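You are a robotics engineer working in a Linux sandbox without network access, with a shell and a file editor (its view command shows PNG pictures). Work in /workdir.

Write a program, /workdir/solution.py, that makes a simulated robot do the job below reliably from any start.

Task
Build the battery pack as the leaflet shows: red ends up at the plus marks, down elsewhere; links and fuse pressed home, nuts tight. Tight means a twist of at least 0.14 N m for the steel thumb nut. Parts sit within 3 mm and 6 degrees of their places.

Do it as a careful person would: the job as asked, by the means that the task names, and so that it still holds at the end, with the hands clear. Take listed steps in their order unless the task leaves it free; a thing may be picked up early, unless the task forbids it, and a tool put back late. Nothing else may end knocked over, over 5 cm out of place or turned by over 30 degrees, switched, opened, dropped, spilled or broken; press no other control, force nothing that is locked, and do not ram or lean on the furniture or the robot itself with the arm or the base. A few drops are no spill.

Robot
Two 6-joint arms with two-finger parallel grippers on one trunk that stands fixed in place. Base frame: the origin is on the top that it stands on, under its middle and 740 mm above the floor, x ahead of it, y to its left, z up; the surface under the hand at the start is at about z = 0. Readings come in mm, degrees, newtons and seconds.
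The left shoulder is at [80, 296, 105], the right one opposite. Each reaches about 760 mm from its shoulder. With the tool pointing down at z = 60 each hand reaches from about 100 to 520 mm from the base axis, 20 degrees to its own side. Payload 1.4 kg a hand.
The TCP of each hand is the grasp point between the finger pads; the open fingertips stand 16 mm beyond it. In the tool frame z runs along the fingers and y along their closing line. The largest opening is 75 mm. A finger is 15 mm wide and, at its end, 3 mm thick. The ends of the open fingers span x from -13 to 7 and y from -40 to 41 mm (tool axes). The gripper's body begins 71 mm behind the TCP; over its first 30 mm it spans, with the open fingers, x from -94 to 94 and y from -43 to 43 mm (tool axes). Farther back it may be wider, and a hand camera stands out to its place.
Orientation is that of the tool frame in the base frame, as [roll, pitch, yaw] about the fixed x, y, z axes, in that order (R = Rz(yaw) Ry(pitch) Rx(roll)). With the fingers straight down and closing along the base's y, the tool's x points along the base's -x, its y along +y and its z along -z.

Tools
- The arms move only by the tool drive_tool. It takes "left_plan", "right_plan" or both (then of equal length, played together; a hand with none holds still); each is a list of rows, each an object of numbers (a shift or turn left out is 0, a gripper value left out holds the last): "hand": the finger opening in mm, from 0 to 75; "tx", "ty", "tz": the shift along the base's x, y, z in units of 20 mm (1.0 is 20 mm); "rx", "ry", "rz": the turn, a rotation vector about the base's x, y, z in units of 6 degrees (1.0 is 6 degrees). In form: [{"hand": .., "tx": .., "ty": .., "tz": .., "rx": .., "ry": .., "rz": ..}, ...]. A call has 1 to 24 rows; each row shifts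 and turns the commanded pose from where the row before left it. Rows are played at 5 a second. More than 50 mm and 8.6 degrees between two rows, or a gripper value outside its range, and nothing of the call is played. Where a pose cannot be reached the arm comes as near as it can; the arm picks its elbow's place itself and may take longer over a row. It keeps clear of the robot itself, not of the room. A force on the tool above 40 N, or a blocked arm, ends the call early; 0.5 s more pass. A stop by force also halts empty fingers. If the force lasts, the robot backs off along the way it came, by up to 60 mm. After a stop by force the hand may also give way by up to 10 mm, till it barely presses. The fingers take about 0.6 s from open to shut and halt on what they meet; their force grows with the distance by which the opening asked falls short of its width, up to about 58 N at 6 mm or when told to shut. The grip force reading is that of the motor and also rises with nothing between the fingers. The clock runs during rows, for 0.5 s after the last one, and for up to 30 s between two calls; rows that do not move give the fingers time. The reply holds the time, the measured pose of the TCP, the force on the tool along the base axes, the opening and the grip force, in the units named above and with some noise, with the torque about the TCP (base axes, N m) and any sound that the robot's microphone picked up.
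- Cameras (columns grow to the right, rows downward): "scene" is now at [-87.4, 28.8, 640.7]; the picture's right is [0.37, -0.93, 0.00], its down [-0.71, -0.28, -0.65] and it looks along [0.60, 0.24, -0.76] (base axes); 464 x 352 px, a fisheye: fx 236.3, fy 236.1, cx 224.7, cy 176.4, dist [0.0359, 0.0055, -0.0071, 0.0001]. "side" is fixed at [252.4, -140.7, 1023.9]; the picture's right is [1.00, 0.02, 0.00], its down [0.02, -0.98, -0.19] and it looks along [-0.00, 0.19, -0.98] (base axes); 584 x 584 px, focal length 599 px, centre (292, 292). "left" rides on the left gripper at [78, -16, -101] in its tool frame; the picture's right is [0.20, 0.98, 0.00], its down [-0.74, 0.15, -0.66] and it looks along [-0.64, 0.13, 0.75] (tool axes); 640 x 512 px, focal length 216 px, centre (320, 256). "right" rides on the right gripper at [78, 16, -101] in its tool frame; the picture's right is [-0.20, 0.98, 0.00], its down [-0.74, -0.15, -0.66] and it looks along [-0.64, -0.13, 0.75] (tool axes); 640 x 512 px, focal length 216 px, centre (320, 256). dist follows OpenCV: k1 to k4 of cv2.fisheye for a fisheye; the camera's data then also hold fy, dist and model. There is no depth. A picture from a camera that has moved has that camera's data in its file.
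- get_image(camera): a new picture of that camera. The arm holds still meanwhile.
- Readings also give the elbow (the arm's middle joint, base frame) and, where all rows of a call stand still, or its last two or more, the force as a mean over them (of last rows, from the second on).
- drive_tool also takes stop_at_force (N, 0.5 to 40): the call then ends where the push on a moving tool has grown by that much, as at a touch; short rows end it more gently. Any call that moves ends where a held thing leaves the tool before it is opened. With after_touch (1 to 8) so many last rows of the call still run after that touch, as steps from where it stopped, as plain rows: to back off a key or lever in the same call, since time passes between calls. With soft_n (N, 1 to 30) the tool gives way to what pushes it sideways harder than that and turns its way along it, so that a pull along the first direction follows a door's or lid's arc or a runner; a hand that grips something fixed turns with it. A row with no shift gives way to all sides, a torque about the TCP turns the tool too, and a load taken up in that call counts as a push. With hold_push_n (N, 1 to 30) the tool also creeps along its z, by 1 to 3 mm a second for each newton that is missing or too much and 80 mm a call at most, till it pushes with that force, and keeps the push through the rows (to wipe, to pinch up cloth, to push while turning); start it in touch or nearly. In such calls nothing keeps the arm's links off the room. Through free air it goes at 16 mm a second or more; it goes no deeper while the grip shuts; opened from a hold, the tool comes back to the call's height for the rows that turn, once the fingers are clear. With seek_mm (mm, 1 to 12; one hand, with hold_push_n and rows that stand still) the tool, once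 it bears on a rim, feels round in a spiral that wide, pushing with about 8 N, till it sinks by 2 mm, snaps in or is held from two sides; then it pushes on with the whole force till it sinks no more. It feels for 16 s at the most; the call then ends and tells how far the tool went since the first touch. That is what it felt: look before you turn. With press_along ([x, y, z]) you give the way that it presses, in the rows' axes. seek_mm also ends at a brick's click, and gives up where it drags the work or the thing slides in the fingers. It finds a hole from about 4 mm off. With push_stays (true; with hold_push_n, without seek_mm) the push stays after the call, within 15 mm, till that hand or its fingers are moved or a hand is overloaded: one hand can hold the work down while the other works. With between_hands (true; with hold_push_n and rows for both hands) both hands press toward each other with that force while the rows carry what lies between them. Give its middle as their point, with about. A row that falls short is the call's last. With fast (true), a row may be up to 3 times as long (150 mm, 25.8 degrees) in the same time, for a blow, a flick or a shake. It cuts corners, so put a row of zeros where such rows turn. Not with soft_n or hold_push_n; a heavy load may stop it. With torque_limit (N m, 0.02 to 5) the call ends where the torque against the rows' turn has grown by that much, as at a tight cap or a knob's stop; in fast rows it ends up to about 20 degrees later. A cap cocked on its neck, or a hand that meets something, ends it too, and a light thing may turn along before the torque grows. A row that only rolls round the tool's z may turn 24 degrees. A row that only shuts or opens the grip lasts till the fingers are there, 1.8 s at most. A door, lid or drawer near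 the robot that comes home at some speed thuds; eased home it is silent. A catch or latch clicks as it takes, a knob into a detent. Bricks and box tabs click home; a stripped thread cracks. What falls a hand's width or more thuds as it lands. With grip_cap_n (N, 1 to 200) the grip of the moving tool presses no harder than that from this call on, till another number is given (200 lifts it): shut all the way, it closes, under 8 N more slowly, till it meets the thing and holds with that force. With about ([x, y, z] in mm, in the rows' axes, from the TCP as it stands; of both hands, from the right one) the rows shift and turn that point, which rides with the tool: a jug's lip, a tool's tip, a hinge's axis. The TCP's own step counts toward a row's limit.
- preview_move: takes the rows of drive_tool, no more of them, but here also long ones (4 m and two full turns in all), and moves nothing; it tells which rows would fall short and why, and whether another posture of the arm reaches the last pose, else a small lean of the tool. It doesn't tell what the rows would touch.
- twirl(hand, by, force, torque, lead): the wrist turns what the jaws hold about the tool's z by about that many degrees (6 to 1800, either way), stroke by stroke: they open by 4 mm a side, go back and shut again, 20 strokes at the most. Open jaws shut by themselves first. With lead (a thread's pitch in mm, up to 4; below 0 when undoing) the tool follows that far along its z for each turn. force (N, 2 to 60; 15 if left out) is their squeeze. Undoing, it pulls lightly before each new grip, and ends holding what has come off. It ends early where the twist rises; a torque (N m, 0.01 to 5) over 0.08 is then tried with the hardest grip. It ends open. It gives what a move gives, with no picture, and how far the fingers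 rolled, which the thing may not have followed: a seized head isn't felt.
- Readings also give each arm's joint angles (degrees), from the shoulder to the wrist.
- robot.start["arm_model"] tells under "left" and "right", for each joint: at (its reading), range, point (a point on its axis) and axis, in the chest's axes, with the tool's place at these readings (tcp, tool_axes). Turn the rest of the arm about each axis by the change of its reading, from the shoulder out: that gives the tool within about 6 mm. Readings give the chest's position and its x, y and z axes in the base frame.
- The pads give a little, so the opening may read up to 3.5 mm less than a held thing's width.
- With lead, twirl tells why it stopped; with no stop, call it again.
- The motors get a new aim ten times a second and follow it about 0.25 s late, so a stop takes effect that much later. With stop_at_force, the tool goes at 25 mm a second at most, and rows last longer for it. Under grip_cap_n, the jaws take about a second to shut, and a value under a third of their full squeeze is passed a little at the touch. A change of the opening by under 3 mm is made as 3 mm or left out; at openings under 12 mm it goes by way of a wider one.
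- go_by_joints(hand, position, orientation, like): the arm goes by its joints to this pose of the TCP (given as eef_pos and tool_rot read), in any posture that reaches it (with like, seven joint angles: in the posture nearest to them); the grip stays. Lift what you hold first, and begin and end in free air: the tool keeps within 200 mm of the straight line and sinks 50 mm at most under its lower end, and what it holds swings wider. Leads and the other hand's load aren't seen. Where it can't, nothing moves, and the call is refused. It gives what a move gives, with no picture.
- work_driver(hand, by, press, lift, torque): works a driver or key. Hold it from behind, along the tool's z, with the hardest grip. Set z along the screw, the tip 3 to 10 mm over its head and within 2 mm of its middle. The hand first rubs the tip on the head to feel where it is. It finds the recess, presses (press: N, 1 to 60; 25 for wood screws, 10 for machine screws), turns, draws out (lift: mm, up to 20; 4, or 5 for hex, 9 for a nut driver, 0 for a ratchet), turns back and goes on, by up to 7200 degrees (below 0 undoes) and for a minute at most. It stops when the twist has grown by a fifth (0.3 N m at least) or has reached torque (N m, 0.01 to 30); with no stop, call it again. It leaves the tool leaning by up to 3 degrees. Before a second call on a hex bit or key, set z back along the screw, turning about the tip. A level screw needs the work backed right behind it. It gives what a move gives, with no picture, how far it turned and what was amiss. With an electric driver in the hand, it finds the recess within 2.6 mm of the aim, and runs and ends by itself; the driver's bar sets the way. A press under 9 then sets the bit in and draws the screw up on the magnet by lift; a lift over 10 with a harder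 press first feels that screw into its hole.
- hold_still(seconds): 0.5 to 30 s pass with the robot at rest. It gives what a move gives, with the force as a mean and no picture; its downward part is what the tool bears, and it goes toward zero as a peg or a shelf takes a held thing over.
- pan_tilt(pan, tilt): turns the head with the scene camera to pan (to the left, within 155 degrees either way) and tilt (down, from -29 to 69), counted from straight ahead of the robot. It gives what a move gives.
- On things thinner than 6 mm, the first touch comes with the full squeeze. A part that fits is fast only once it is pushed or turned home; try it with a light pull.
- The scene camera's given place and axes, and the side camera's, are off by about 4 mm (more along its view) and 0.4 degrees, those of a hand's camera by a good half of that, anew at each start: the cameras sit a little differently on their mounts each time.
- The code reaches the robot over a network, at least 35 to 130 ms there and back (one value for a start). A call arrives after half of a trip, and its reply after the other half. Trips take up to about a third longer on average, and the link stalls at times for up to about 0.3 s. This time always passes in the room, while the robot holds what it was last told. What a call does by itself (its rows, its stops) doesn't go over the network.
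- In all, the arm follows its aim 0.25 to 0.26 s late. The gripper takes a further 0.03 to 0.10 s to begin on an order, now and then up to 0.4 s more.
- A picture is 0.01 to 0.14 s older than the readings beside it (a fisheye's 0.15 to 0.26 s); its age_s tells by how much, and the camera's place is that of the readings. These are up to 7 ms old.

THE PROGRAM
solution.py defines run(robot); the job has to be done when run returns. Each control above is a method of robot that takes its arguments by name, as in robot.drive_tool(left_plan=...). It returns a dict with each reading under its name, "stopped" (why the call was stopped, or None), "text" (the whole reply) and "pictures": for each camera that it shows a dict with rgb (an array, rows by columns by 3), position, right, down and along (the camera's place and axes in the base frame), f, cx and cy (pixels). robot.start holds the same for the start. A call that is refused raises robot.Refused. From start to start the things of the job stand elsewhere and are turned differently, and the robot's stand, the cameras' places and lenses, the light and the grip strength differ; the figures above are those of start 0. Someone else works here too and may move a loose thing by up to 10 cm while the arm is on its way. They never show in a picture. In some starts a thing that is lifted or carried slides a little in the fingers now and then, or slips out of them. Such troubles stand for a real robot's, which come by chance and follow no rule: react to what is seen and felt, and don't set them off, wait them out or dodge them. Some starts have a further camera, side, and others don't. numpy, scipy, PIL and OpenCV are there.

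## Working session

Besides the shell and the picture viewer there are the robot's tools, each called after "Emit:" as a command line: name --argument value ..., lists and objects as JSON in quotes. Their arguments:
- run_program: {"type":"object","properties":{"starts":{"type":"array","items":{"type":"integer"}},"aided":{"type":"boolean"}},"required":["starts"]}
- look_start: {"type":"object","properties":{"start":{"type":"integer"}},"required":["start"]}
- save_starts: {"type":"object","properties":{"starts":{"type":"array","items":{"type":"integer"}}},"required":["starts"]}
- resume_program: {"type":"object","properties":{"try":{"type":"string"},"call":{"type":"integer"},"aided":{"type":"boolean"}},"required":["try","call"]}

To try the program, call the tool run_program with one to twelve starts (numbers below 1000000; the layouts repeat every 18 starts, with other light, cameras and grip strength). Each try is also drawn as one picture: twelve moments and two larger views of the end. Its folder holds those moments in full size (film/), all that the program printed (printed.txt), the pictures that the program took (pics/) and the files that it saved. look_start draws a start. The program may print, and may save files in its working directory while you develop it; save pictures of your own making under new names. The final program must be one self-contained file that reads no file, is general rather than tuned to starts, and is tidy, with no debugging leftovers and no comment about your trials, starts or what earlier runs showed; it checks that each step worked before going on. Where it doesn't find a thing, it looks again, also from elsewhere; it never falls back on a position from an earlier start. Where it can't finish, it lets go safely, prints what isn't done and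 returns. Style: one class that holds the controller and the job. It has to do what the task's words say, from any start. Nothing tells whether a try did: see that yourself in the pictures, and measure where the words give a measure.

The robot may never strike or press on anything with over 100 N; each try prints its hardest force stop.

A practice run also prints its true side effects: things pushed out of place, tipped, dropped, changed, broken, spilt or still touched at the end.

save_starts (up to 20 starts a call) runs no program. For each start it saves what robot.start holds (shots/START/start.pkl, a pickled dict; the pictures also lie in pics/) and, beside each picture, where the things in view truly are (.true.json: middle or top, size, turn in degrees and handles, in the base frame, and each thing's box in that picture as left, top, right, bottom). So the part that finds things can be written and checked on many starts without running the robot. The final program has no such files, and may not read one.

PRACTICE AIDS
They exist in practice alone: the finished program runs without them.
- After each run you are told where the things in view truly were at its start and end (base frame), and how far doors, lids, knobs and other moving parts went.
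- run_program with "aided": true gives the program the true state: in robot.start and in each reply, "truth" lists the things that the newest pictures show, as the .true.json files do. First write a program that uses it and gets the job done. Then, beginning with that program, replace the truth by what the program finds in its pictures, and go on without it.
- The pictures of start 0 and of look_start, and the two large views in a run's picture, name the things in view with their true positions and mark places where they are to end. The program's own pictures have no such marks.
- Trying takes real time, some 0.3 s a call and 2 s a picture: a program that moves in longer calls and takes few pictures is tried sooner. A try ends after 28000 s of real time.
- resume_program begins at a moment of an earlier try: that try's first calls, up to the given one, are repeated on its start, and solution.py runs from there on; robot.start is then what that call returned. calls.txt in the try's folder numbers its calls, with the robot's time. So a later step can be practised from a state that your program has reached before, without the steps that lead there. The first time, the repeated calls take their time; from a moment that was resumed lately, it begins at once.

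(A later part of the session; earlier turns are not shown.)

```bash
cd /workdir && cat src/e1_motion.py src/e2_look.py
```

```text
class Setback(Exception):
    """A step did not go as planned; the part is looked for and tried anew."""


class Lost(Setback):
    """A part is not where it was thought to be."""

    def __init__(self, part, reason):
        super().__init__(reason)
        self.part = part


class PackBuilder:
    """Drives both arms, keeps a model of the table and builds the pack."""

    def __init__(self, robot):
        self.robot = robot
        self.random = np.random.default_rng(1)
        self.world, self.snaps = shift(320), 0
        self.arms = {hand: SimpleNamespace(
            flaws=np.zeros(len(FLAW_SPREAD)), flaw_cover=np.diag(FLAW_SPREAD ** 2), sightings=[], nudge=None,
            gains=[], part=None) for hand in HANDS}
        self.note(robot.start)
        for hand, arm in self.arms.items():
            arm.given_mount = inverse(arm.read) @ camera_frame(robot.start["pictures"][hand])
            arm.mount = arm.given_mount
        self.plus = PLUS_LAYOUT
        self.base = base_shape(self.plus)
        self.leaflet = shift(145) @ spin(y=14)
        self.parts, self.views, self.relays, self.surveyed = [], [], {}, False

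    # ------------------------------------------------------------ where the arms are

    def note(self, reply):
        """Takes the readings from a reply of the robot."""
        self.reply, self.snaps = reply, self.snaps + ("heard: snap" in reply["text"])
        for hand, arm in self.arms.items():
            rotation = Rotation.from_euler("xyz", reply[hand + "_tool_rot"], degrees=True).as_matrix()
            arm.read, arm.width = pose(reply[hand + "_eef_pos"], rotation), reply[hand + "_width"]
            arm.q = joints_for(hand, arm.read)
        return reply

    def nudge(self, hand, q):
        """What the last picture showed beyond the model of the arm; it fades as the arm moves on."""
        if self.arms[hand].nudge is None:
            return np.eye(4)
        there, miss = self.arms[hand].nudge
        return untwist(miss * np.exp(-np.sum((q - there) ** 2) / 35 ** 2))

    def tool(self, hand):
        """The true pose of the tool in the world."""
        arm = self.arms[hand]
        return inverse(self.world) @ flawed_chain(hand, arm.q, arm.flaws)[0] @ self.nudge(hand, arm.q)

    def postures(self, hand, tools):
        """The joint readings at which the model of the arm has these tool poses."""
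        flaws = self.arms[hand].flaws
        true = joints_for(hand, inverse(foot_flaw(hand, flaws)) @ self.world @ tools @ inverse(untwist(flaws[24:])))
        return true - joint_flaws(hand, true - joint_flaws(hand, true - flaws[:6], flaws), flaws)

    def posture(self, hand, tool):
        q = self.postures(hand, tool)
        if joint_room(q) < -1.5:
            raise Setback("the %s hand does not reach there" % hand)
        return self.postures(hand, tool @ inverse(self.nudge(hand, q)))

    # ------------------------------------------------------------ what is in the way

    def landmarks(self):
        return [(form, np.eye(4)) for form in [self.base] + FIXTURE]

    def scenery(self):
        fixed = [(form, np.eye(4)) for form in [TABLE] + FITTINGS + ROOM]
        return fixed + [(LEAFLET, self.leaflet), (STAND, inverse(self.world))]

    def resting(self, but=None):
        """The parts that no hand holds."""
        return [(part.form, part.frame) for part in self.parts if part is not but and part.hand is None]

    def obstacles(self, but=None):
        unseen = [] if self.surveyed else [(shape([box((-300, 200), 420, (0, 78), "mat", edges=False)]), np.eye(4))]
        return self.landmarks() + self.scenery() + self.resting(but) + unseen

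    def balls(self, hand, q, width, load=None):
        """Balls that fill the arm at postures (n, 6), with a load of (shape, pose in the tool)."""
        tool, centres, lines = flawed_chain(hand, q, self.arms[hand].flaws)
        local, radii = gripper_balls(hand, round(width))
        if load is not None:
            points = load[0].points[::len(load[0].points) // 60 + 1]
            local, radii = np.vstack([local, apply(load[1], points)]), np.r_[radii, np.full(len(points), 1.5)]
        points = np.concatenate([apply(tool, local), arm_balls(centres, lines)[:, 2:]], 1)
        return apply(inverse(self.world), points), np.r_[radii, ARM_RADII[2:]]

    def load(self, hand):
        part = self.arms[hand].part
        return None if part is None else (part.form, part.in_hand)

    def gaps(self, hand, q, width, bodies):
        """Clearance of the arm with its load, at postures (n, 6), from the bodies and the other arm."""
        other = self.arms[OTHER[hand]]
        centres, radii = self.balls(hand, q, width, self.load(hand))
        theirs, their_radii = self.balls(OTHER[hand], other.q[None], other.width, self.load(OTHER[hand]))
        gaps = clearance(centres, radii, bodies)
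        near = ball_gaps(centres[:, ::6], radii[::6], theirs[0, ::3], their_radii[::3]) < 130
        gaps[near] = np.minimum(gaps[near], ball_gaps(centres[near], radii, theirs[0], their_radii))
        return gaps

    # ------------------------------------------------------------ moving

    def drive(self, hand, rows, **options):
        """Plays rows with one hand; returns why the robot stopped them, if it did."""
        return self.note(self.robot.drive_tool(**{hand + "_plan": rows}, **options))["stopped"]

    def rows_through(self, hand, postures, pace):
        """Rows that lead through these postures by at most pace mm each."""
        rows, last = [], self.arms[hand].read
        for goal in chain(hand, np.array(postures))[0]:
            step = np.r_[goal[:3, 3] - last[:3, 3], angles(goal[:3, :3] @ last[:3, :3].T)]
            count = int(max(np.linalg.norm(step[:3]) / pace, np.linalg.norm(step[3:]) / min(8, pace / 2))) + 1
            rows += [dict(zip(("tx", "ty", "tz", "rx", "ry", "rz"), (step / count / np.repeat([20, 6], 3)).tolist()))
                     for _ in range(count)]
            last = goal
        return rows

    def follow(self, hand, postures, pace, width=None, **options):
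        rows = self.rows_through(hand, postures, pace)
        if width is not None:
            rows[0]["hand"] = float(width)
        for first in range(0, len(rows), 24):
            stopped = self.drive(hand, rows[first:first + 24], **options)
            if stopped:
                return stopped
        return None

    def steps(self, hand, start, goal, pace):
        """Postures on the straight line of the joints, about pace mm apart."""
        tools = chain(hand, np.linspace(start, goal, 7))[0]
        moves = twist(inverse(tools[:-1]) @ tools[1:])
        length = 6 * max(np.linalg.norm(moves[:, :3], axis=1).max(), 4 * np.linalg.norm(moves[:, 3:], axis=1).max())
        return np.linspace(start, goal, int(length / pace) + 2)[1:]

    def route(self, hand, goal, width):
        """Postures to pass on a way to the goal that keeps clear of everything."""
        start, bodies = self.arms[hand].q, self.obstacles()
        ends = np.array([start, goal])
        end_gaps, end_places = self.gaps(hand, ends, width, bodies), chain(hand, ends)[0][:, :3, 3]

        def clear(q):
            away = np.linalg.norm(chain(hand, q)[0][:, None, :3, 3] - end_places, axis=2)
            needed = np.minimum(margin, (end_gaps - 1.5 + margin * away / 110).min(1))
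            return (self.gaps(hand, q, width, bodies) >= needed) & (joint_room(q) >= min(1, joint_room(ends).min() - 0.5))

        def length(a, b):
            return np.linalg.norm((a - b) * (1, 1, 0.8, 0.6, 0.6, 0.4), axis=-1)

        def onward(here):
            for k, node in enumerate(nodes):
                yield (length(here, node) + 3, 1.5 * length(node, goal), k or None,
                       lambda node=node: node if clear(self.steps(hand, here, node, 9)).all() else None)

        middle = (start + goal) / 2
        lifts = [(0, -lift, bend * lift, tip * lift, 0, 0) for lift in (7, 15, 28) for bend, tip in ((0, 0), (-0.8, 1))]
        above = [joints_for(hand, moved(chain(hand, ends)[0], height * UP)) for height in (25, 60, 110)]
        for margin in (13, 9, 5):
            if clear(self.steps(hand, start, goal, 9)).all():
                return [goal]
            scatter = self.random.normal(size=(100, 6)) * (22, 20, 20, 25, 20, 25)
            nodes = np.vstack([q + lifts for q in (start, middle, goal)] + above + [
                PARKED, middle - (0, 20, 10, 0, 0, 0) + scatter[:60], start + scatter[60:80] / 2, goal + scatter[80:] / 2])
            nodes = nodes[joint_room(nodes) > 1]
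            nodes = np.vstack([goal, nodes[clear(nodes)]])
            found = cheapest(start, onward, 300)
            if found is not None:
                return found[1]
        raise Setback("no clear way for the %s hand" % hand)

    def travel(self, hand, goal, width=None):
        """Takes the arm through free air to a posture, slowly where that is tight, setting the opening on the way."""
        arm = self.arms[hand]
        if width is None and np.abs(goal - arm.q).max() < 1:
            return
        for stride in (3, 1):
            widest, path = max(arm.width, width or 0), []
            stops = [arm.q] + self.route(hand, goal, widest)
            for start, end in zip(stops, stops[1:]):
                steps = self.steps(hand, start, end, 12)
                tight = self.gaps(hand, steps, widest, self.obstacles()) < 12
                path += [*steps[tight | (np.arange(len(steps))[::-1] % stride == 0)], end]
            stopped = self.follow(hand, path, 45, width)
            if not stopped and np.abs(goal - arm.q).max() < 5:
                return
        raise Setback("the %s hand did not get through: %s" % (hand, stopped))

    def slide(self, hand, tool, pace=10, **options):
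        """Moves the tool along a straight line; returns why it was stopped, if it was."""
        start = self.tool(hand)
        count = int(apart(start, tool)[0] / 25) + 1
        path = [self.posture(hand, between(start, tool, (k + 1) / count)) for k in range(count)]
        return self.follow(hand, path, pace, **options)

    def settle(self, hand, tool, across=0.5, along=1.0, point=(0, 0, TIP)):
        """Nudges the tool, against the friction of the joints, till a point of it is this near across and in height."""
        for _ in range(6):
            now = self.tool(hand)
            miss = apply(now, point) - apply(tool, point)
            if np.hypot(*miss[:2]) < across and abs(miss[2]) < along and apart(now, tool)[1] < 0.4 + across / 2:
                return None
            stopped = self.slide(hand, between(now, tool, 1 if np.linalg.norm(miss) > 2.5 else 0.65))
            if stopped:
                return stopped
        return None

    def park(self, hand):
        if np.abs(self.arms[hand].q - PARKED).max() > 4:
            self.travel(hand, PARKED)

    # ------------------------------------------------------------ taking pictures

    def find_fixture(self):
        """Finds the fixture with the head's camera; this sets the world frame."""
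        for pan, tilt in ((0, 60), (-20, 55), (20, 55), (0, 45)):
            self.note(self.robot.pan_tilt(pan=pan, tilt=tilt))
            picture = self.robot.get_image(camera="scene")["pictures"]["scene"]
            found = fixture_in(make_view(picture, camera_frame(picture)), self.landmarks())
            if found.score > 0.35:
                self.world = found.frame
                return
        raise Setback("the fixture is not in sight")

    def hand_bodies(self, hand):
        """A gripper and what it holds, as bodies in the world."""
        tool, part = self.tool(hand), self.arms[hand].part
        held = [] if part is None else [(part.form, tool @ part.in_hand)]
        return [(gripper_shape(round(self.arms[hand].width)), tool)] + held

    def look(self, hand):
        """Takes a picture and works out from the fixture in it where the hand truly is."""
        arm = self.arms[hand]
        reply = self.robot.get_image(camera=hand)
        picture, self.snaps = reply["pictures"][hand], self.snaps + ("heard: snap" in reply["text"])
        arm.read = camera_frame(picture) @ inverse(arm.given_mount)
        arm.q, arm.nudge = joints_for(hand, arm.read), None
        view = make_view(picture, np.eye(4))
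        view.hand, view.gain = hand, np.median(arm.gains[-9:], axis=0) if arm.gains else np.full(3, 0.85)
        slopes = flaw_slopes(hand, arm.q[None], arm.flaws)[1][0]
        cover = slopes @ arm.flaw_cover @ slopes.T + doubt(0.8, 0.15)
        others = self.scenery() + self.resting() + self.hand_bodies(OTHER[hand])
        found = register(view, self.tool(hand), arm.mount, self.hand_bodies(hand), self.landmarks(), others, cover)
        view.cover, view.sure = found.cover, found.sure
        if found.sure:
            arm.gains.append(view.gain)
            view.gain = steady_gain(view.gain, arm.gains)
            arm.sightings.append((arm.q, self.world @ found.frame, inverse(found.cover + doubt(0.35, 0.07))))
            arm.flaws, arm.flaw_cover = fit_flaws(hand, arm.sightings[-150:], arm.flaws)
            arm.nudge = arm.q, twist(inverse(self.tool(hand)) @ found.frame)
        view.tool, view.width = self.tool(hand), arm.width
        view.frame, view.own = view.tool @ arm.mount, self.hand_bodies(hand)
        return view

    def viewpoint(self, hand, point, distance, unlike=(), width=OPEN):
        """A posture from which the camera sees the point, unlike the given directions; or None."""
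        arm, cameras, ways = self.arms[hand], [], []
        aim = pose(rotation=axes(arm.mount[:3, :3].T @ (-0.3, 0, 1), (1, 0, 0)))
        for heading, lean, roll in itertools.product(range(0, 360, 30), (12, 30, 48), range(0, 360, 30)):
            way = turn((0, 0, heading)) @ turn((0, lean, 0)) @ UP
            cameras.append(pose(point + distance * way, axes(-way, (1, 0, 0))) @ spin(z=roll))
            ways.append(way)
        q, ways = self.postures(hand, np.array(cameras) @ inverse(arm.mount @ aim)), np.array(ways)
        cost = np.linalg.norm(q - arm.q, axis=1) / 60 + np.abs(q[:, 5]) / 60 + np.abs(q[:, 4] - 90) / 50 - 2 * ways[:, 2]
        for other in unlike:
            cost += 4 * np.exp(-np.sum((ways - other) ** 2, axis=1) / 0.45 ** 2)
        order = [k for k in np.argsort(cost) if joint_room(q[k]) > 4]
        bodies = self.obstacles()
        for first in range(0, len(order), 20):
            some = order[first:first + 20]
            hidden = trace(bodies[:len(bodies) - (not self.surveyed)], point, ways[some])[0]
            good = (self.gaps(hand, q[some], width, bodies) > 15) & ((hidden > distance) | (hidden < 12))
            if good.any():
                return q[some[good.argmax()]]
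        return None

    def look_at(self, hand, point, distance, unlike=()):
        """Goes to see a point, from farther off if need be; returns the view or None."""
        width = None if self.arms[hand].part or self.arms[hand].width > OPEN - 3 else OPEN
        for extra in (0, 50, 110, 190):
            goal = self.viewpoint(hand, np.array(point, float), distance + extra, unlike, width or self.arms[hand].width)
            if goal is not None:
                self.travel(hand, goal, width)
                return self.look(hand)
        return None

    def outlooks(self, hand, spots):
        """Free postures of a hand over the table, and how well its camera sees each spot from them."""
        arm, other, count = self.arms[hand], self.arms[OTHER[hand]], 2500
        places = self.random.uniform((-290, -440, 105), (200, 440, 190), (count, 3))
        leans = self.random.normal(size=(count, 3)) * (17, 17, 0)
        tools = np.array([pose(at, turn(lean) @ turn((0, 180, 0)) @ turn((0, 0, self.random.uniform(-180, 180))))
                          for at, lean in zip(places, leans)])
        q, bodies = self.postures(hand, tools), self.obstacles()
        good = np.flatnonzero(joint_room(q) > 4)[:300]
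        good = good[self.gaps(hand, q[good], OPEN, bodies) > 15]
        balls, radii = self.balls(hand, q[good], OPEN)
        theirs, their_radii = self.balls(OTHER[hand], other.q[None], other.width)
        qualities, screens = [], self.scenery()[1:] + self.resting()
        for tool, own in zip(tools[good], balls):
            camera = tool @ arm.mount
            ranges, rays = np.linalg.norm(spots - camera[:3, 3], axis=1), unit(spots - camera[:3, 3])
            local = rays @ camera[:3, :3]
            quality = np.clip((380 - ranges) / 170, 0, 1) * np.clip(-2.2 * rays[:, 2] - 0.7, 0, 1)
            quality *= (np.abs(local[:, :2]) < local[:, 2:] * (1.25, 1.0)).all(1)
            some = np.flatnonzero(quality)
            centres, sizes = np.vstack([own, theirs[0]]) - camera[:3, 3], np.r_[radii, their_radii] + 3
            along = rays[some] @ centres.T
            hidden = (along > sizes) & (along < ranges[some, None]) & ((centres ** 2).sum(1) - along ** 2 < sizes ** 2)
            quality[some] *= ~hidden.any(1) & (trace(screens, camera[:3, 3], rays[some])[0] > ranges[some] - 15)
            qualities.append(quality)
        return q[good], np.reshape(qualities, (len(good), len(spots)))

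    def survey(self, count, about=None):
        """So many pictures that together show the workplace best, or the part of it about a point."""
        spots = grid((300, 21), (480, 33), 0) + (0, 0, 15)
        spots = spots[[self.free_place(spot + (0, 0, 110)) for spot in spots]]
        if about is None:
            interest = 1 / (1 + (distance_to(FIXTURE[0], spots) / 150) ** 4)
        else:
            interest = np.exp(-np.sum((spots - about)[:, :2] ** 2, axis=1) / 130 ** 2)
        for hand in HANDS:
            self.park(hand)
        offers = {hand: self.outlooks(hand, spots) for hand in HANDS}
        chosen, seen, views = {hand: [] for hand in HANDS}, np.zeros(len(spots)), []
        for _ in range(count):
            gains = {hand: np.r_[offers[hand][1] @ (interest * 0.45 ** seen), 0] for hand in HANDS}
            hand = max(HANDS, key=lambda hand: gains[hand].max())
            if gains[hand].max() > 0:
                q, quality = (column[gains[hand].argmax()] for column in offers[hand])
                chosen[hand].append((q, quality @ (distance_to(self.base, spots) < 100)))
                seen += quality
                quality[:] = 0
        for hand, arm in self.arms.items():
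            for width in itertools.islice(itertools.cycle((OPEN, 44, OPEN, 20)), len(chosen[hand])):
                costs = [np.linalg.norm(q - arm.q) - 20 * landmarks * (not arm.sightings) for q, landmarks in chosen[hand]]
                with contextlib.suppress(Setback):
                    self.travel(hand, chosen[hand].pop(int(np.argmin(costs)))[0], OPEN if self.surveyed else width)
                    views.append(self.look(hand))
            self.park(hand)
        return views

    def calibrate(self, hand, views):
        """Finds from the fingers in these views how the camera truly sits on the gripper."""
        arm = self.arms[hand]
        views = [view for view in views if view.hand == hand]
        mount = fit_mount(views, moved(arm.mount, arm.flaws[24:27]))
        change, arm.mount, arm.nudge = arm.mount @ inverse(mount), mount, None
        arm.sightings = [(q, tool @ change, weight) for q, tool, weight in arm.sightings]
        arm.flaws, arm.flaw_cover = fit_flaws(hand, arm.sightings, arm.flaws)
        for view in views:
            view.own = [(form, frame @ change) for form, frame in view.own]
            view.gain = steady_gain(view.gain, arm.gains + [view.gain])

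    def free_place(self, point):
        """Whether a loose part can be at this point: before the leaflet and inside nothing known."""
        local = apply(inverse(self.leaflet), point)
        behind = local[0] > 0 and abs(local[1]) < 215
        return not behind and clearance(point[None, None], np.zeros(1), self.obstacles())[0] > 0.8

    def detect(self, views, kinds):
        """Adds the parts that are missing from the model and that these views show."""
        for kind in kinds:
            missing = NEEDED[kind] - sum(part.kind == kind for part in self.parts)
            if missing > 0:
                bodies = self.landmarks()[:1] + self.landmarks()[2:] + [(form, np.eye(4)) for form in FITTINGS] + self.resting()
                others = self.landmarks() + self.scenery() + self.resting()
                for fit in search(kind, views, bodies, others, self.free_place, missing, self.random):
                    self.parts.append(SimpleNamespace(kind=kind, form=SHAPES[kind], frame=fit.frame, flat=fit.flat,
                                                      score=fit.merit, hand=None, place=None, setbacks=0, regrips=0))
```

```bash
cd /workdir && cat src/e3_plan.py src/e5_job.py
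```

```text
    # ------------------------------------------------------------ planning how to take and place a part

    def stances(self, kind, frames, ways, most_lean=62, most_skew=38):
        """Where either tool would be, within its reach, to hold a part at these poses in these ways."""
        tools = symmetries(kind)[:, None] @ np.array([way.tool for way in ways])
        rises = frames[:, 2, :3] @ tools[:, :, :3, 1:3]
        turned, way, place = np.nonzero((rises[..., 1] < -np.cos(np.radians(most_lean)))
                                        & (np.abs(rises[..., 0]) < np.sin(np.radians(most_skew))))
        tools = frames[place] @ tools[turned, way]
        lean, skew = np.degrees(np.arccos(np.clip(-tools[:, 2, 2], -1, 1))), np.degrees(np.arcsin(tools[:, 2, 1]))
        cost = np.array([each.cost / 2 for each in ways])[way] + 0.6 * (lean / 45) ** 2 + (skew / 18) ** 2
        room = np.array([joint_room(joints_for(hand, self.world @ tools)) for hand in HANDS])
        gap = floor_gap(tools)
        hand, k = np.nonzero((room > 0) & (gap > 2))
        return SimpleNamespace(place=place[k], hand=hand, way=way[k], tool=tools[k], hold=hand * len(ways) + way[k],
                               cost=cost[k] + 4 / (room[hand, k] + 3) + 3 / gap[k])

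    def tightness(self, stances, some, ways, gap, rise, part):
        """What it costs that the ways straight down to some stances are tight; infinite where they are blocked."""
        floors = [(TABLE, np.eye(4)), (FIXTURE[0], np.eye(4))]
        bodies = [body for body in self.obstacles(part) if body[0] is not TABLE and body[0] is not FIXTURE[0]]
        costs, widths = np.full(len(some), np.inf), np.array([way.width for way in ways])[stances.way[some]]
        for side, width in set(zip(stances.hand[some], widths)):
            group = np.flatnonzero((stances.hand[some] == side) & (widths == width))
            hand, tools = HANDS[side], stances.tool[some[group]]
            q = np.array([self.postures(hand, moved(tools, height * UP)) for height in (0, rise / 4, rise / 2, rise)])
            room, least = joint_room(q).min(0), np.full(len(group), 6.0)
            for level, opening in ((0, gap), (0, 0), (1, gap), (2, gap), (3, gap)):
                live = np.flatnonzero((room > 2) & (least > 0.5))
                if len(live):
                    centres, radii = self.balls(hand, q[level, live], width + opening)
                    radii = radii + 3 * (radii > 12)
                    least[live] = np.minimum(least[live], clearance(centres, radii, bodies, 6.0))
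                    least[live] *= level > 0 or clearance(centres, radii, floors, 1.0) > 0.3
            good = (room > 2) & (least > 0.5)
            line = apply(tools[good], np.linspace((14, 0, -4), self.arms[hand].mount[:3, 3], 14))
            blind = clearance(line, np.full(14, 3.0), bodies, 1.0) < 0 if good.any() else 0
            costs[group[good]] = 1.5 / (least[good] + 0.5) + 3 / room[good] + 1.0 * blind
        return costs

    def open_stances(self, part, frames, ways, gap, rise, most_lean=62):
        found = self.stances(part.kind, frames, ways, most_lean)
        found.cost += self.tightness(found, np.arange(len(found.cost)), ways, gap, rise, part)
        return found

    def fitting_stances(self, part, frames, ways):
        """Open stances at goals. A hard push bends the wrist least at a small lean; a nut needs room to be turned."""
        fitting = FITS[part.kind]
        found = self.open_stances(part, frames, ways, RELEASE_GAP, fitting.rise, fitting.lean)
        found.cost += (fitting.push / 30 * (found.tool[:, 2, 0] + 0.15) / 0.35) ** 2
        for side, hand in enumerate(HANDS * (part.kind == "nut")):
            own = found.hand == side
            room = joint_room(self.postures(hand, found.tool[own, None] @ [spin(z=roll) for roll in range(-90, 91, 30)]))
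            found.cost[own] += (4 / (np.maximum(room, 0) + 2)).sum(1)
        return found

    def relay_stances(self, kind):
        if kind not in self.relays:
            self.relays[kind] = self.stances(kind, relay_poses(kind).frames, grips(kind), most_skew=7)
        return SimpleNamespace(**{**vars(self.relays[kind]), "cost": self.relays[kind].cost.copy()})

    def meeting(self, part, takers):
        """The move that best passes the part in a hand to the other, which takes one of these (cost, grip); or None."""
        giver, taker, count = part.hand, OTHER[part.hand], 6000
        giving, options = SimpleNamespace(tool=inverse(part.in_hand), width=part.grip.width), []
        for cost, way in takers:
            takings = symmetries(part.kind) @ way.tool
            options += zip(cost + passing_costs(giving, takings, way.width), itertools.repeat(way), takings)
        options = sorted((option for option in options if np.isfinite(option[0])), key=lambda option: option[0])[:60]
        if not options:
            return None
        tools, bodies = np.tile(np.eye(4), (count, 1, 1)), self.obstacles()
        tools[:, :3, :3] = Rotation.from_quat(self.random.normal(size=(count, 4))).as_matrix()
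        tools[:, :3, 3] = self.random.uniform((-170, -230, 110), (70, 230, 240), (count, 3))
        tools = tools[joint_room(self.postures(giver, tools)) > 8][:700]
        others = tools[:, None] @ part.in_hand @ [taking for _, _, taking in options]
        place, option = np.nonzero(joint_room(joints_for(taker, self.world @ others)) > 10)
        pairs, at = {giver: tools[place], taker: others[place, option]}, tools[place, :3, 3]
        cost = at[:, 2] / 150 + 30 / (distance_to(self.base, at * (1, 1, 0)) + 30) + np.array([each[0] for each in options])[option]
        for hand, poses in pairs.items():
            local = apply(inverse(poses @ self.arms[hand].mount), grid((110, 4), (250, 7), 0))
            shown = (np.abs(local[..., :2]) < local[..., 2:] * (1.3, 1.0)).all(2).mean(1)
            cost += 2 * (1 - shown) ** 2 + 15 / np.maximum(joint_room(self.postures(hand, poses)), 1)
        for k in np.argsort(cost)[:150]:
            sets = [self.balls(hand, self.postures(hand, poses[k] @ [np.eye(4), shift(z=-HOVER)]), OPEN) for hand, poses in pairs.items()]
            apart_gaps = [ball_gaps(own[:, sizes > 12], sizes[sizes > 12], theirs[0, their_sizes > 12], their_sizes[their_sizes > 12])
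                          for (own, sizes), (theirs, their_sizes) in (sets, sets[::-1])]
            if np.min(apart_gaps) > 10 and min(clearance(*balls, bodies).min() for balls in sets) > 15:
                total, way, taking = options[option[k]]
                return SimpleNamespace(act=self.hand_over, part=part, hand=giver, tool=pairs[giver][k], grip=way,
                                       taking=taking, cost=total)
        return None

    def plan(self, parts, goals):
        """The next move on the cheapest way of one of these parts to one of the goals, or None.

        Where no one grip leads to a goal, a part is passed to the other hand at last, and before
        that put down and gripped anew, twice at most.
        """
        held, kind = parts[0] if parts[0].hand else None, parts[0].kind
        ways, frames = grips(kind), np.array([goal.frame for goal in goals])
        ends = self.fitting_stances(parts[0], frames, ways)
        direct = least_by(ends.hold, ends.cost, 2 * len(ways)).reshape(2, -1)
        last, takers = direct.copy(), {hand: [] for hand in HANDS}
        for side, hand in enumerate(HANDS * (kind in PASSED)):
            for number in np.argsort(direct[side])[:min(8, np.isfinite(direct[side]).sum())]:
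                takers[hand].append((direct[side, number], ways[number]))
                last[1 - side] = np.minimum(last[1 - side], direct[side, number] + costs_to_pass(kind, number))
        if held is None:
            return self.plan_relays(parts, ways, last.ravel())
        own, moves = [SimpleNamespace(tool=inverse(held.in_hand), width=held.grip.width, cost=0.0)], []
        ends = self.fitting_stances(held, frames, own)
        for k in np.flatnonzero((ends.hand == HANDS.index(held.hand)) & np.isfinite(ends.cost)):
            moves.append(SimpleNamespace(act=self.fit_in, part=held, hand=held.hand, tool=ends.tool[k],
                                         goal=goals[ends.place[k]], cost=ends.cost[k] - held.regrips))
        if min((move.cost for move in moves), default=np.inf) > direct.min() + PASSING_COST:
            moves += [self.meeting(held, takers[OTHER[held.hand]]), self.plan_relays(parts, own, last.ravel())]
        return min(filter(None, moves), key=lambda move: move.cost, default=None)

    def plan_relays(self, parts, own, last):
        """The cheapest pick of one of these parts or, for a part in a hand, the cheapest place to put it down.

        last is what it costs to bring the part to its goal from each hold without putting it down.
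        """
        held, kind = parts[0] if parts[0].hand else None, parts[0].kind
        spots, relays = relay_poses(kind), self.relay_stances(kind)
        tables, tested = [(relays, grips(kind))], np.zeros(len(spots.falls), bool)
        if held:
            starts = [self.stances(kind, spots.frames, own, most_skew=7)]
            starts[0].cost[starts[0].hand != HANDS.index(held.hand)] = np.inf
            tables.append((starts[0], own))
        else:
            starts = [self.open_stances(part, squared_up(kind, part.frame)[None], own, PICK_GAP, HOVER) for part in parts]
            for part, start in zip(parts, starts):
                start.cost += part.setbacks * (1.5 + self.random.random(len(start.cost)))
        tolls = RELAY_COST + (spots.falls != np.arange(len(tested)))
        for _ in range(200):
            # onward[n] is the cost from each hold to a goal by n relays; leaving[n] that from each relay pose.
            onward, leaving = [last], []
            for _ in range(2):
                leaving.append(least_by(relays.place, relays.cost + onward[-1][relays.hold], len(tested))[spots.falls] + tolls)
                onward.append(least_by(relays.hold, relays.cost + leaving[-1][relays.place], len(last)))
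            totals = [start.cost + (np.array(leaving)[:, start.place] if held else np.array(onward)[:, start.hold]) for start in starts]
            best = int(np.argmin([total.min(initial=np.inf) for total in totals]))
            if not np.isfinite(totals[best].min(initial=np.inf)):
                return None
            left, k = np.unravel_index(totals[best].argmin(), totals[best].shape)
            start, stops = starts[best], []
            hold = start.hold[k]
            for n in reversed(range(left + bool(held))):
                stop = start.place[k] if held and not stops else relays.place[
                    np.argmin(np.where(relays.hold == hold, relays.cost + leaving[n][relays.place], np.inf))]
                stops += [stop, spots.falls[stop]]
                hold = relays.hold[np.argmin(np.where(relays.place == stops[-1], relays.cost + onward[n][relays.hold], np.inf))]
            if tested[stops].all():
                return SimpleNamespace(act=self.put_down if held else self.pick, part=parts[best], hand=HANDS[start.hand[k]],
                                       tool=start.tool[k], grip=own[start.way[k]], cost=totals[best].min(),
                                       rest=spots.frames[stops[1]] if held else None)
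            self.test_relay(parts[best], next(stop for stop in stops if not tested[stop]), tables, tested)
        return None

    def test_relay(self, part, stop, tables, tested):
        """Adds to the stances at a relay pose what the things about it cost."""
        bodies = self.resting(part) + self.scenery()[1:]
        points = apply(relay_poses(part.kind).frames[stop], part.form.points[::5])
        free = clearance(points[None], np.zeros(len(points)), bodies)[0] > 14
        for stances, ways in tables:
            some = np.flatnonzero((stances.place == stop) & np.isfinite(stances.cost))
            stances.cost[some] += self.tightness(stances, some, ways, PICK_GAP, HOVER, part) - 0.4 if free else np.inf
        tested[stop] = True

    # ------------------------------------------------------------ the job

    def prepare(self):
        """Finds the fixture, calibrates both hands and finds the parts."""
        self.find_fixture()
        views = self.survey(20)
        for hand in HANDS:
            self.calibrate(hand, views)
        leaflet = leaflet_in(views)
        self.leaflet, self.surveyed = self.leaflet if leaflet is None else leaflet, True
        self.detect(views, LOOKS)
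        self.stages = self.leaflet_steps()

    def leaflet_steps(self):
        """The steps of the leaflet: a name, a kind of part and the places that it goes to."""
        upright = [shift(x, y, SEAT_FLOOR) for (x, y), plus in zip(SEATS, self.plus) if plus]
        inverted = [shift(x, y, SEAT_FLOOR + 65) @ UPSIDE_DOWN for (x, y), plus in zip(SEATS, self.plus) if not plus]
        stages = [("cells, red end up", "cell", upright), ("cells, red end down", "cell", inverted),
                  ("cell holder", "holder", [shift(z=SHOULDER)]),
                  ("links", "link", [shift(0, y, SHOULDER + 8) for y in ROWS]),
                  ("spacers", "spacer", [shift(0, y, SHOULDER + 8) for y in STUDS]),
                  ("board", "board", [shift(z=SHOULDER + 22)]),
                  ("nuts", "nut", [shift(0, y, SHOULDER + 23.6) for y in STUDS]),
                  ("fuse", "fuse", [shift(0, FUSE_Y, SHOULDER + 31.6) @ spin(z=90)])]
        return [SimpleNamespace(name=name, kind=kind, goals=[SimpleNamespace(frame=frame, part=None) for frame in frames])
                for name, kind, frames in stages]

    def advance(self, kind, goals):
        """Makes one move toward filling one of these goals."""
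        parts = [part for part in self.parts if part.kind == kind and part.place is None]
        if not parts:
            self.detect(self.survey(20), [kind])
            return
        parts = [part for part in parts if part.hand] or parts
        move = self.plan(parts, goals)
        if move is None:
            raise Lost(parts[0], "no way to handle the %s" % kind)
        move.act(move)

    def assemble(self):
        for stage in self.stages:
            for _ in range(12 * len(stage.goals)):
                goals = [goal for goal in stage.goals if goal.part is None]
                if not goals:
                    break
                try:
                    self.advance(stage.kind, goals)
                except Lost as trouble:
                    print(trouble)
                    self.find_again(trouble.part)
                except Setback as trouble:
                    print(trouble)
        for hand in HANDS:
            self.park(hand)
```

```bash
cd /workdir && cat src/e4_handle.py
```

```text
    # ------------------------------------------------------------ keeping track of parts

    def surroundings(self, part, hand):
        return self.landmarks() + self.scenery() + self.resting(part) + self.hand_bodies(OTHER[hand])[:1]

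    def sight(self, part, view, slack=4.0):
        """Fits a part anew to a fresh view of an empty hand; returns how it moved, or None if it is not there."""
        frame = part.frame
        cover = (doubt(0.8, 0.7) if part.hand else level_doubt(frame, slack, 0.25, 0.25, 2 * slack) if part.flat
                 else level_doubt(frame, slack, 0.6, 2, slack))
        found = refit(part.kind, frame, cover, view, self.surroundings(part, view.hand), self.random)
        if found.count >= 12 and found.merit > 0.35:
            part.frame = found.frame
        elif found.count >= 30 and not part.hand:
            return None
        return part.frame @ inverse(frame)

    def follow_load(self, hand, view, way, slack, swing):
        """Fits the part in a hand to that hand's view; it may have slid along a way and swung between the pads."""
        part, tool = self.arms[hand].part, view.tool
        view.own, way = view.own[:1], tool[:3, :3].T @ way * (1, 0, 1)
        cover = doubt(0.25, 0.2, 0.25, 0.3, swing, 0.3)
        cover[:3, :3] += slack ** 2 * np.outer(way, way)
        found = refit(part.kind, tool @ part.in_hand, carry_cover(cover, pose(-PAD_MIDDLE) @ part.in_hand), view,
                      self.surroundings(part, hand), self.random)
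        if found.count >= 12 and found.merit > 0.4:
            part.in_hand = inverse(tool) @ found.frame
        return found

    def check_hold(self, hand):
        """Raises a setback if the hand has lost its part."""
        arm = self.arms[hand]
        part = arm.part
        if not holds(arm.width, part.grip):
            part.frame, part.hand, arm.part = self.tool(hand) @ part.in_hand, None, None
            raise Lost(part, "the %s is not in the %s hand" % (part.kind, hand))

    def look_with_load(self, hand):
        self.check_hold(hand)
        self.follow_load(hand, self.look(hand), -UP, 2.0, 3.0)

    def close_views(self, point, count):
        views = []
        for hand in sorted(HANDS, key=lambda hand: abs(apply(self.world, point)[1] - ARM_FOOT[hand][1])):
            with contextlib.suppress(Setback):
                self.park(OTHER[hand])
                while len(views) < count:
                    view = self.look_at(hand, point, 150, [unit(view.frame[:3, 3] - point) for view in views])
                    if view is None:
                        break
                    views.append(view)
            if len(views) == count:
                break
        return views

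    def missing(self):
        return [kind for kind in NEEDED if sum(part.kind == kind for part in self.parts) < NEEDED[kind]]

    def find_again(self, part):
        """Forgets where a part was and looks for it there, then about there, then everywhere."""
        point = apply(part.frame, middle_of(part.form))
        point[2] = min(point[2], 40 if distance_to(self.base, point[None] * (1, 1, 0))[0] > 15 else 100)
        views = self.close_views(point, 3)
        self.parts, count = [other for other in self.parts if other is not part], len(self.parts)
        for more in (0, 8, 20):
            views += self.survey(more, point if more < 20 else None) if more else []
            self.detect(views, [part.kind])
            if len(self.parts) >= count:
                self.parts[-1].setbacks = part.setbacks
                return

    # ------------------------------------------------------------ taking and leaving parts

    def set_width(self, hand, width):
        self.drive(hand, [{"hand": float(min(width, OPEN))}])

    def withdraw(self, hand, distance, way=UP):
        """Moves the tool straight away, as much of this distance as the arm reaches."""
        for share in (1, 0.6, 0.3):
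            with contextlib.suppress(Setback):
                return self.slide(hand, moved(self.tool(hand), share * distance * way), 14)

    def close_in(self, hand, part, grip, planned, way):
        """Comes at a part from this side, aiming by the hand's camera, and shuts; returns its pose in the tool."""
        tool = planned
        self.travel(hand, self.posture(hand, moved(tool, HOVER * way)), min(OPEN, grip.width + PICK_GAP))
        try:
            for distance in (14, 0, 0):
                change = self.sight(part, self.look(hand))
                if change is None:
                    raise Lost(part, "the %s is not where it was" % part.kind)
                tool = change @ tool
                if np.any(np.greater(apart(tool, planned), (7, 12))):
                    raise Setback("the %s lies a little elsewhere" % part.kind)
                if distance:
                    self.settle(hand, moved(tool, HOVER * way), 2.0, 5.0 if way is UP else 2.0)
                if self.settle(hand, moved(tool, distance * way), *((1.2, 3.0 if way is UP else 1.2) if distance else (0.7, 0.7))):
                    raise Setback("the way to the %s is blocked" % part.kind)
            self.set_width(hand, 0)
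            if not holds(self.arms[hand].width, grip):
                self.set_width(hand, grip.width + PICK_GAP)
                raise Lost(part, "the %s hand missed the %s" % (hand, part.kind))
        except Setback:
            self.withdraw(hand, HOVER - np.dot(self.tool(hand)[:3, 3] - tool[:3, 3], way), way)
            raise
        return untwist(twist(inverse(self.tool(hand)) @ tool) * (1, 0, 1, 0, 1, 0)) @ inverse(grip.tool)

    def pick(self, move):
        hand, part = move.hand, move.part
        self.park(OTHER[hand])
        part.in_hand = self.close_in(hand, part, move.grip, move.tool, UP)
        self.arms[hand].part, part.hand, part.grip = part, hand, move.grip
        self.follow_load(hand, self.look(hand), np.cross(move.tool[:3, 1], UP), 1.0, 0.7)
        self.withdraw(hand, HOVER)
        self.look_with_load(hand)

    def hand_over(self, move):
        """Holds a part out in the air for the other hand, which takes it from another side."""
        giver, taker, part = move.hand, OTHER[move.hand], move.part
        self.travel(giver, self.posture(giver, move.tool))
        self.look_with_load(giver)
        part.frame, part.regrips = self.tool(giver) @ part.in_hand, part.regrips + 1
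        tool = part.frame @ move.taking
        part.in_hand = self.close_in(taker, part, move.grip, tool, -tool[:3, 2])
        self.set_width(giver, part.grip.width + PICK_GAP)
        self.arms[giver].part, self.arms[taker].part, part.hand, part.grip = None, part, taker, move.grip
        self.withdraw(giver, HOVER, -self.tool(giver)[:3, 2])
        self.park(giver)
        self.look_with_load(taker)

    def let_go(self, hand, gap):
        arm = self.arms[hand]
        part = arm.part
        part.frame, part.hand, arm.part = self.tool(hand) @ part.in_hand, None, None
        self.set_width(hand, part.grip.width + gap)
        self.withdraw(hand, HOVER)

    def tool_over(self, hand, frame, height):
        """The pose of the tool that holds its part this high over a pose."""
        return moved(frame @ inverse(self.arms[hand].part.in_hand), height * UP)

    def load_miss(self, hand, frame):
        """How far the lowest end of the part in a hand is from where it is at this pose."""
        part = self.arms[hand].part
        end = lower_end(part.form, frame)
        return apply(self.tool(hand) @ part.in_hand, end) - apply(frame, end)

    def line_up(self, hand, frame, height, across):
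        """Brings the part in a hand this high over a pose, till a picture shows it this near across."""
        part = self.arms[hand].part
        for _ in range(4):
            end = apply(part.in_hand, lower_end(part.form, frame))
            self.settle(hand, self.tool_over(hand, frame, height), across, 1.0, end)
            self.look_with_load(hand)
            miss = self.load_miss(hand, frame)
            if np.hypot(*miss[:2]) < 1.3 * across and abs(miss[2] - height) < 1.6:
                return

    def bring_over(self, hand, frame, height):
        self.park(OTHER[hand])
        self.travel(hand, self.posture(hand, self.tool_over(hand, frame, height)))
        self.look_with_load(hand)

    def put_down(self, move):
        """Leaves the part in a hand on the table, to be gripped anew."""
        hand, part = move.hand, move.part
        frame = move.tool @ part.in_hand
        self.bring_over(hand, frame, HOVER)
        self.line_up(hand, frame, 5, 2.0)
        self.slide(hand, self.tool_over(hand, frame, -1.0), 3)
        self.let_go(hand, PICK_GAP)
        part.frame, part.flat, part.regrips = move.rest, True, part.regrips + 1
        if self.sight(part, self.look(hand), 6) is None:
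            raise Lost(part, "the %s did not stay where it was put" % part.kind)

    def push(self, hand, force, rows=5, **options):
        """Pushes straight down with this force."""
        tool = self.tool(hand)
        ends = chain(hand, self.postures(hand, np.array([tool, moved(tool, -5 * UP)])))[0][:, :3, 3]
        return self.drive(hand, [{}] * rows, hold_push_n=force, press_along=unit(ends[1] - ends[0]).tolist(), **options)

    def sink(self, hand, frame, height):
        """Lowers the part in a hand toward this height over its place; returns the height that it has then."""
        self.slide(hand, self.tool_over(hand, frame, height), 3)
        self.look_with_load(hand)
        return self.load_miss(hand, frame)[2]

    def enter(self, hand, frame, entry):
        """Gets the part in a hand past the rim of its place, which it meets entry mm over its pose there."""
        self.line_up(hand, frame, entry + 2.5, 0.4)
        if self.sink(hand, frame, entry - 4.5) > entry - 1.8:
            self.push(hand, 8, 2, seek_mm=2.5)
            self.look_with_load(hand)
        return self.load_miss(hand, frame)[2] < entry - 1.8

    def press_home(self, hand, frame):
        """Takes the part in a hand from inside its rim down to its place; returns whether it got there."""
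        kind, height = self.arms[hand].part.kind, self.load_miss(hand, frame)[2]
        while height > 6:
            aim, height = max(height - 11, 2), self.sink(hand, frame, max(height - 11, 2))
            if height > aim + 3:
                break
        for force in (0.7, 1):
            if not self.snaps:
                self.push(hand, force * FITS[kind].push, 8)
                self.look_with_load(hand)
                if kind not in LATCHED and self.load_miss(hand, frame)[2] < 1.2:
                    return True
        return self.snaps > 0

    def fit_in(self, move):
        """Feels the part in a hand into its place, presses or turns it home and lets go."""
        hand, part, fitting = move.hand, move.part, FITS[move.part.kind]
        frame = move.tool @ part.in_hand
        self.bring_over(hand, frame, fitting.rise)
        for _ in range(3):
            self.snaps = 0
            if self.enter(hand, frame, fitting.entry) and (part.kind == "nut" or self.press_home(hand, frame)):
                break
            self.withdraw(hand, fitting.entry + 5 - self.load_miss(hand, frame)[2])
            self.look_with_load(hand)
        else:
            self.withdraw(hand, fitting.rise - fitting.entry)
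            raise Setback("the %s does not go into its place" % part.kind)
        if part.kind == "nut":
            self.tighten(hand, frame)
        self.let_go(hand, RELEASE_GAP)
        part.frame, part.place, move.goal.part = frame, move.goal, part
        self.standing(part, self.look(hand))

    def standing(self, part, view):
        """How high over its place a view shows a fitted part."""
        cover = level_doubt(part.frame, 0.3, 3, 1, 1)
        found = refit(part.kind, part.frame, cover, view, self.surroundings(part, view.hand), self.random)
        return found.frame[2, 3] - part.frame[2, 3]

    def roll_range(self, hand, frame, tool):
        """The rolls about a stud, from the most to the least, that the tool can make from this pose."""
        rolls = 7.5 * np.arange(-32, 33)
        q = self.postures(hand, frame @ [spin(z=roll) for roll in rolls] @ inverse(frame) @ tool)
        good = joint_room(q) > 2.5
        good[good] = clearance(*self.balls(hand, q[good], OPEN), self.scenery()) > 8
        ends = np.r_[-1, np.flatnonzero(~good & (rolls != 0)), len(rolls)]
        return rolls[ends[ends < 32].max() + 1:ends[ends > 32].min()][::-1]

    def roll(self, hand, frame, tool, rolls, **options):
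        """Turns the tool about a stud through these rolls; returns why it was stopped, if it was."""
        path = [self.posture(hand, frame @ spin(z=roll) @ inverse(frame) @ tool) for roll in rolls]
        return self.follow(hand, path, 16, **options) if path else None

    def tighten(self, hand, frame):
        """Runs the nut in a hand down its stud, stroke by stroke, till it is tight."""
        part, turned = self.arms[hand].part, 0.0
        height, tool = self.load_miss(hand, frame)[2], self.tool(hand)
        rolls = self.roll_range(hand, frame, tool)
        grip = pose(frame[:3, 3] + (LOWEST_TIP["nut"] + TIP) * UP, axes(-UP, tool[:3, 0]))
        tool, stroke = moved(tool, -0.7 * UP), rolls[rolls < 0]

        def rolled():
            return rolls.mean() + angles(self.tool(hand)[:3, :3] @ (turn(rolls.mean() * UP) @ grip[:3, :3]).T)[2]

        for _ in range(30):
            start = rolled()
            stopped = self.roll(hand, frame, tool, stroke, torque_limit=0.15)
            turned += start - rolled()
            print("stroke", rolls[0], rolls[-1], "turned %.0f" % turned, stopped, self.reply[hand + "_torque"], self.tool(hand)[:3, 3] - tool[:3, 3])
            if stopped:
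                for limit in (0.15, 0.2, 0.3, 0.45, 0.7, 1.0):
                    start = self.tool(hand)
                    stopped = self.roll(hand, frame, start, -3 * np.arange(1, 7), torque_limit=limit)
                    print(" more", limit, "%.1f" % -angles(self.tool(hand)[:3, :3] @ start[:3, :3].T)[2], stopped, self.reply[hand + "_torque"])
                    if not stopped:
                        break
                if turned > 1500:
                    return
            self.set_width(hand, part.grip.width + PICK_GAP)
            tool = moved(grip, max(0, height - turned * 0.8 / 360) * UP)
            self.roll(hand, frame, tool, rolls[rolls > rolled()][::-1])
            self.look(hand)
            self.settle(hand, frame @ spin(z=rolls[0]) @ inverse(frame) @ tool, 0.8, 0.8)
            self.set_width(hand, 0)
            stroke = rolls[1:]
```

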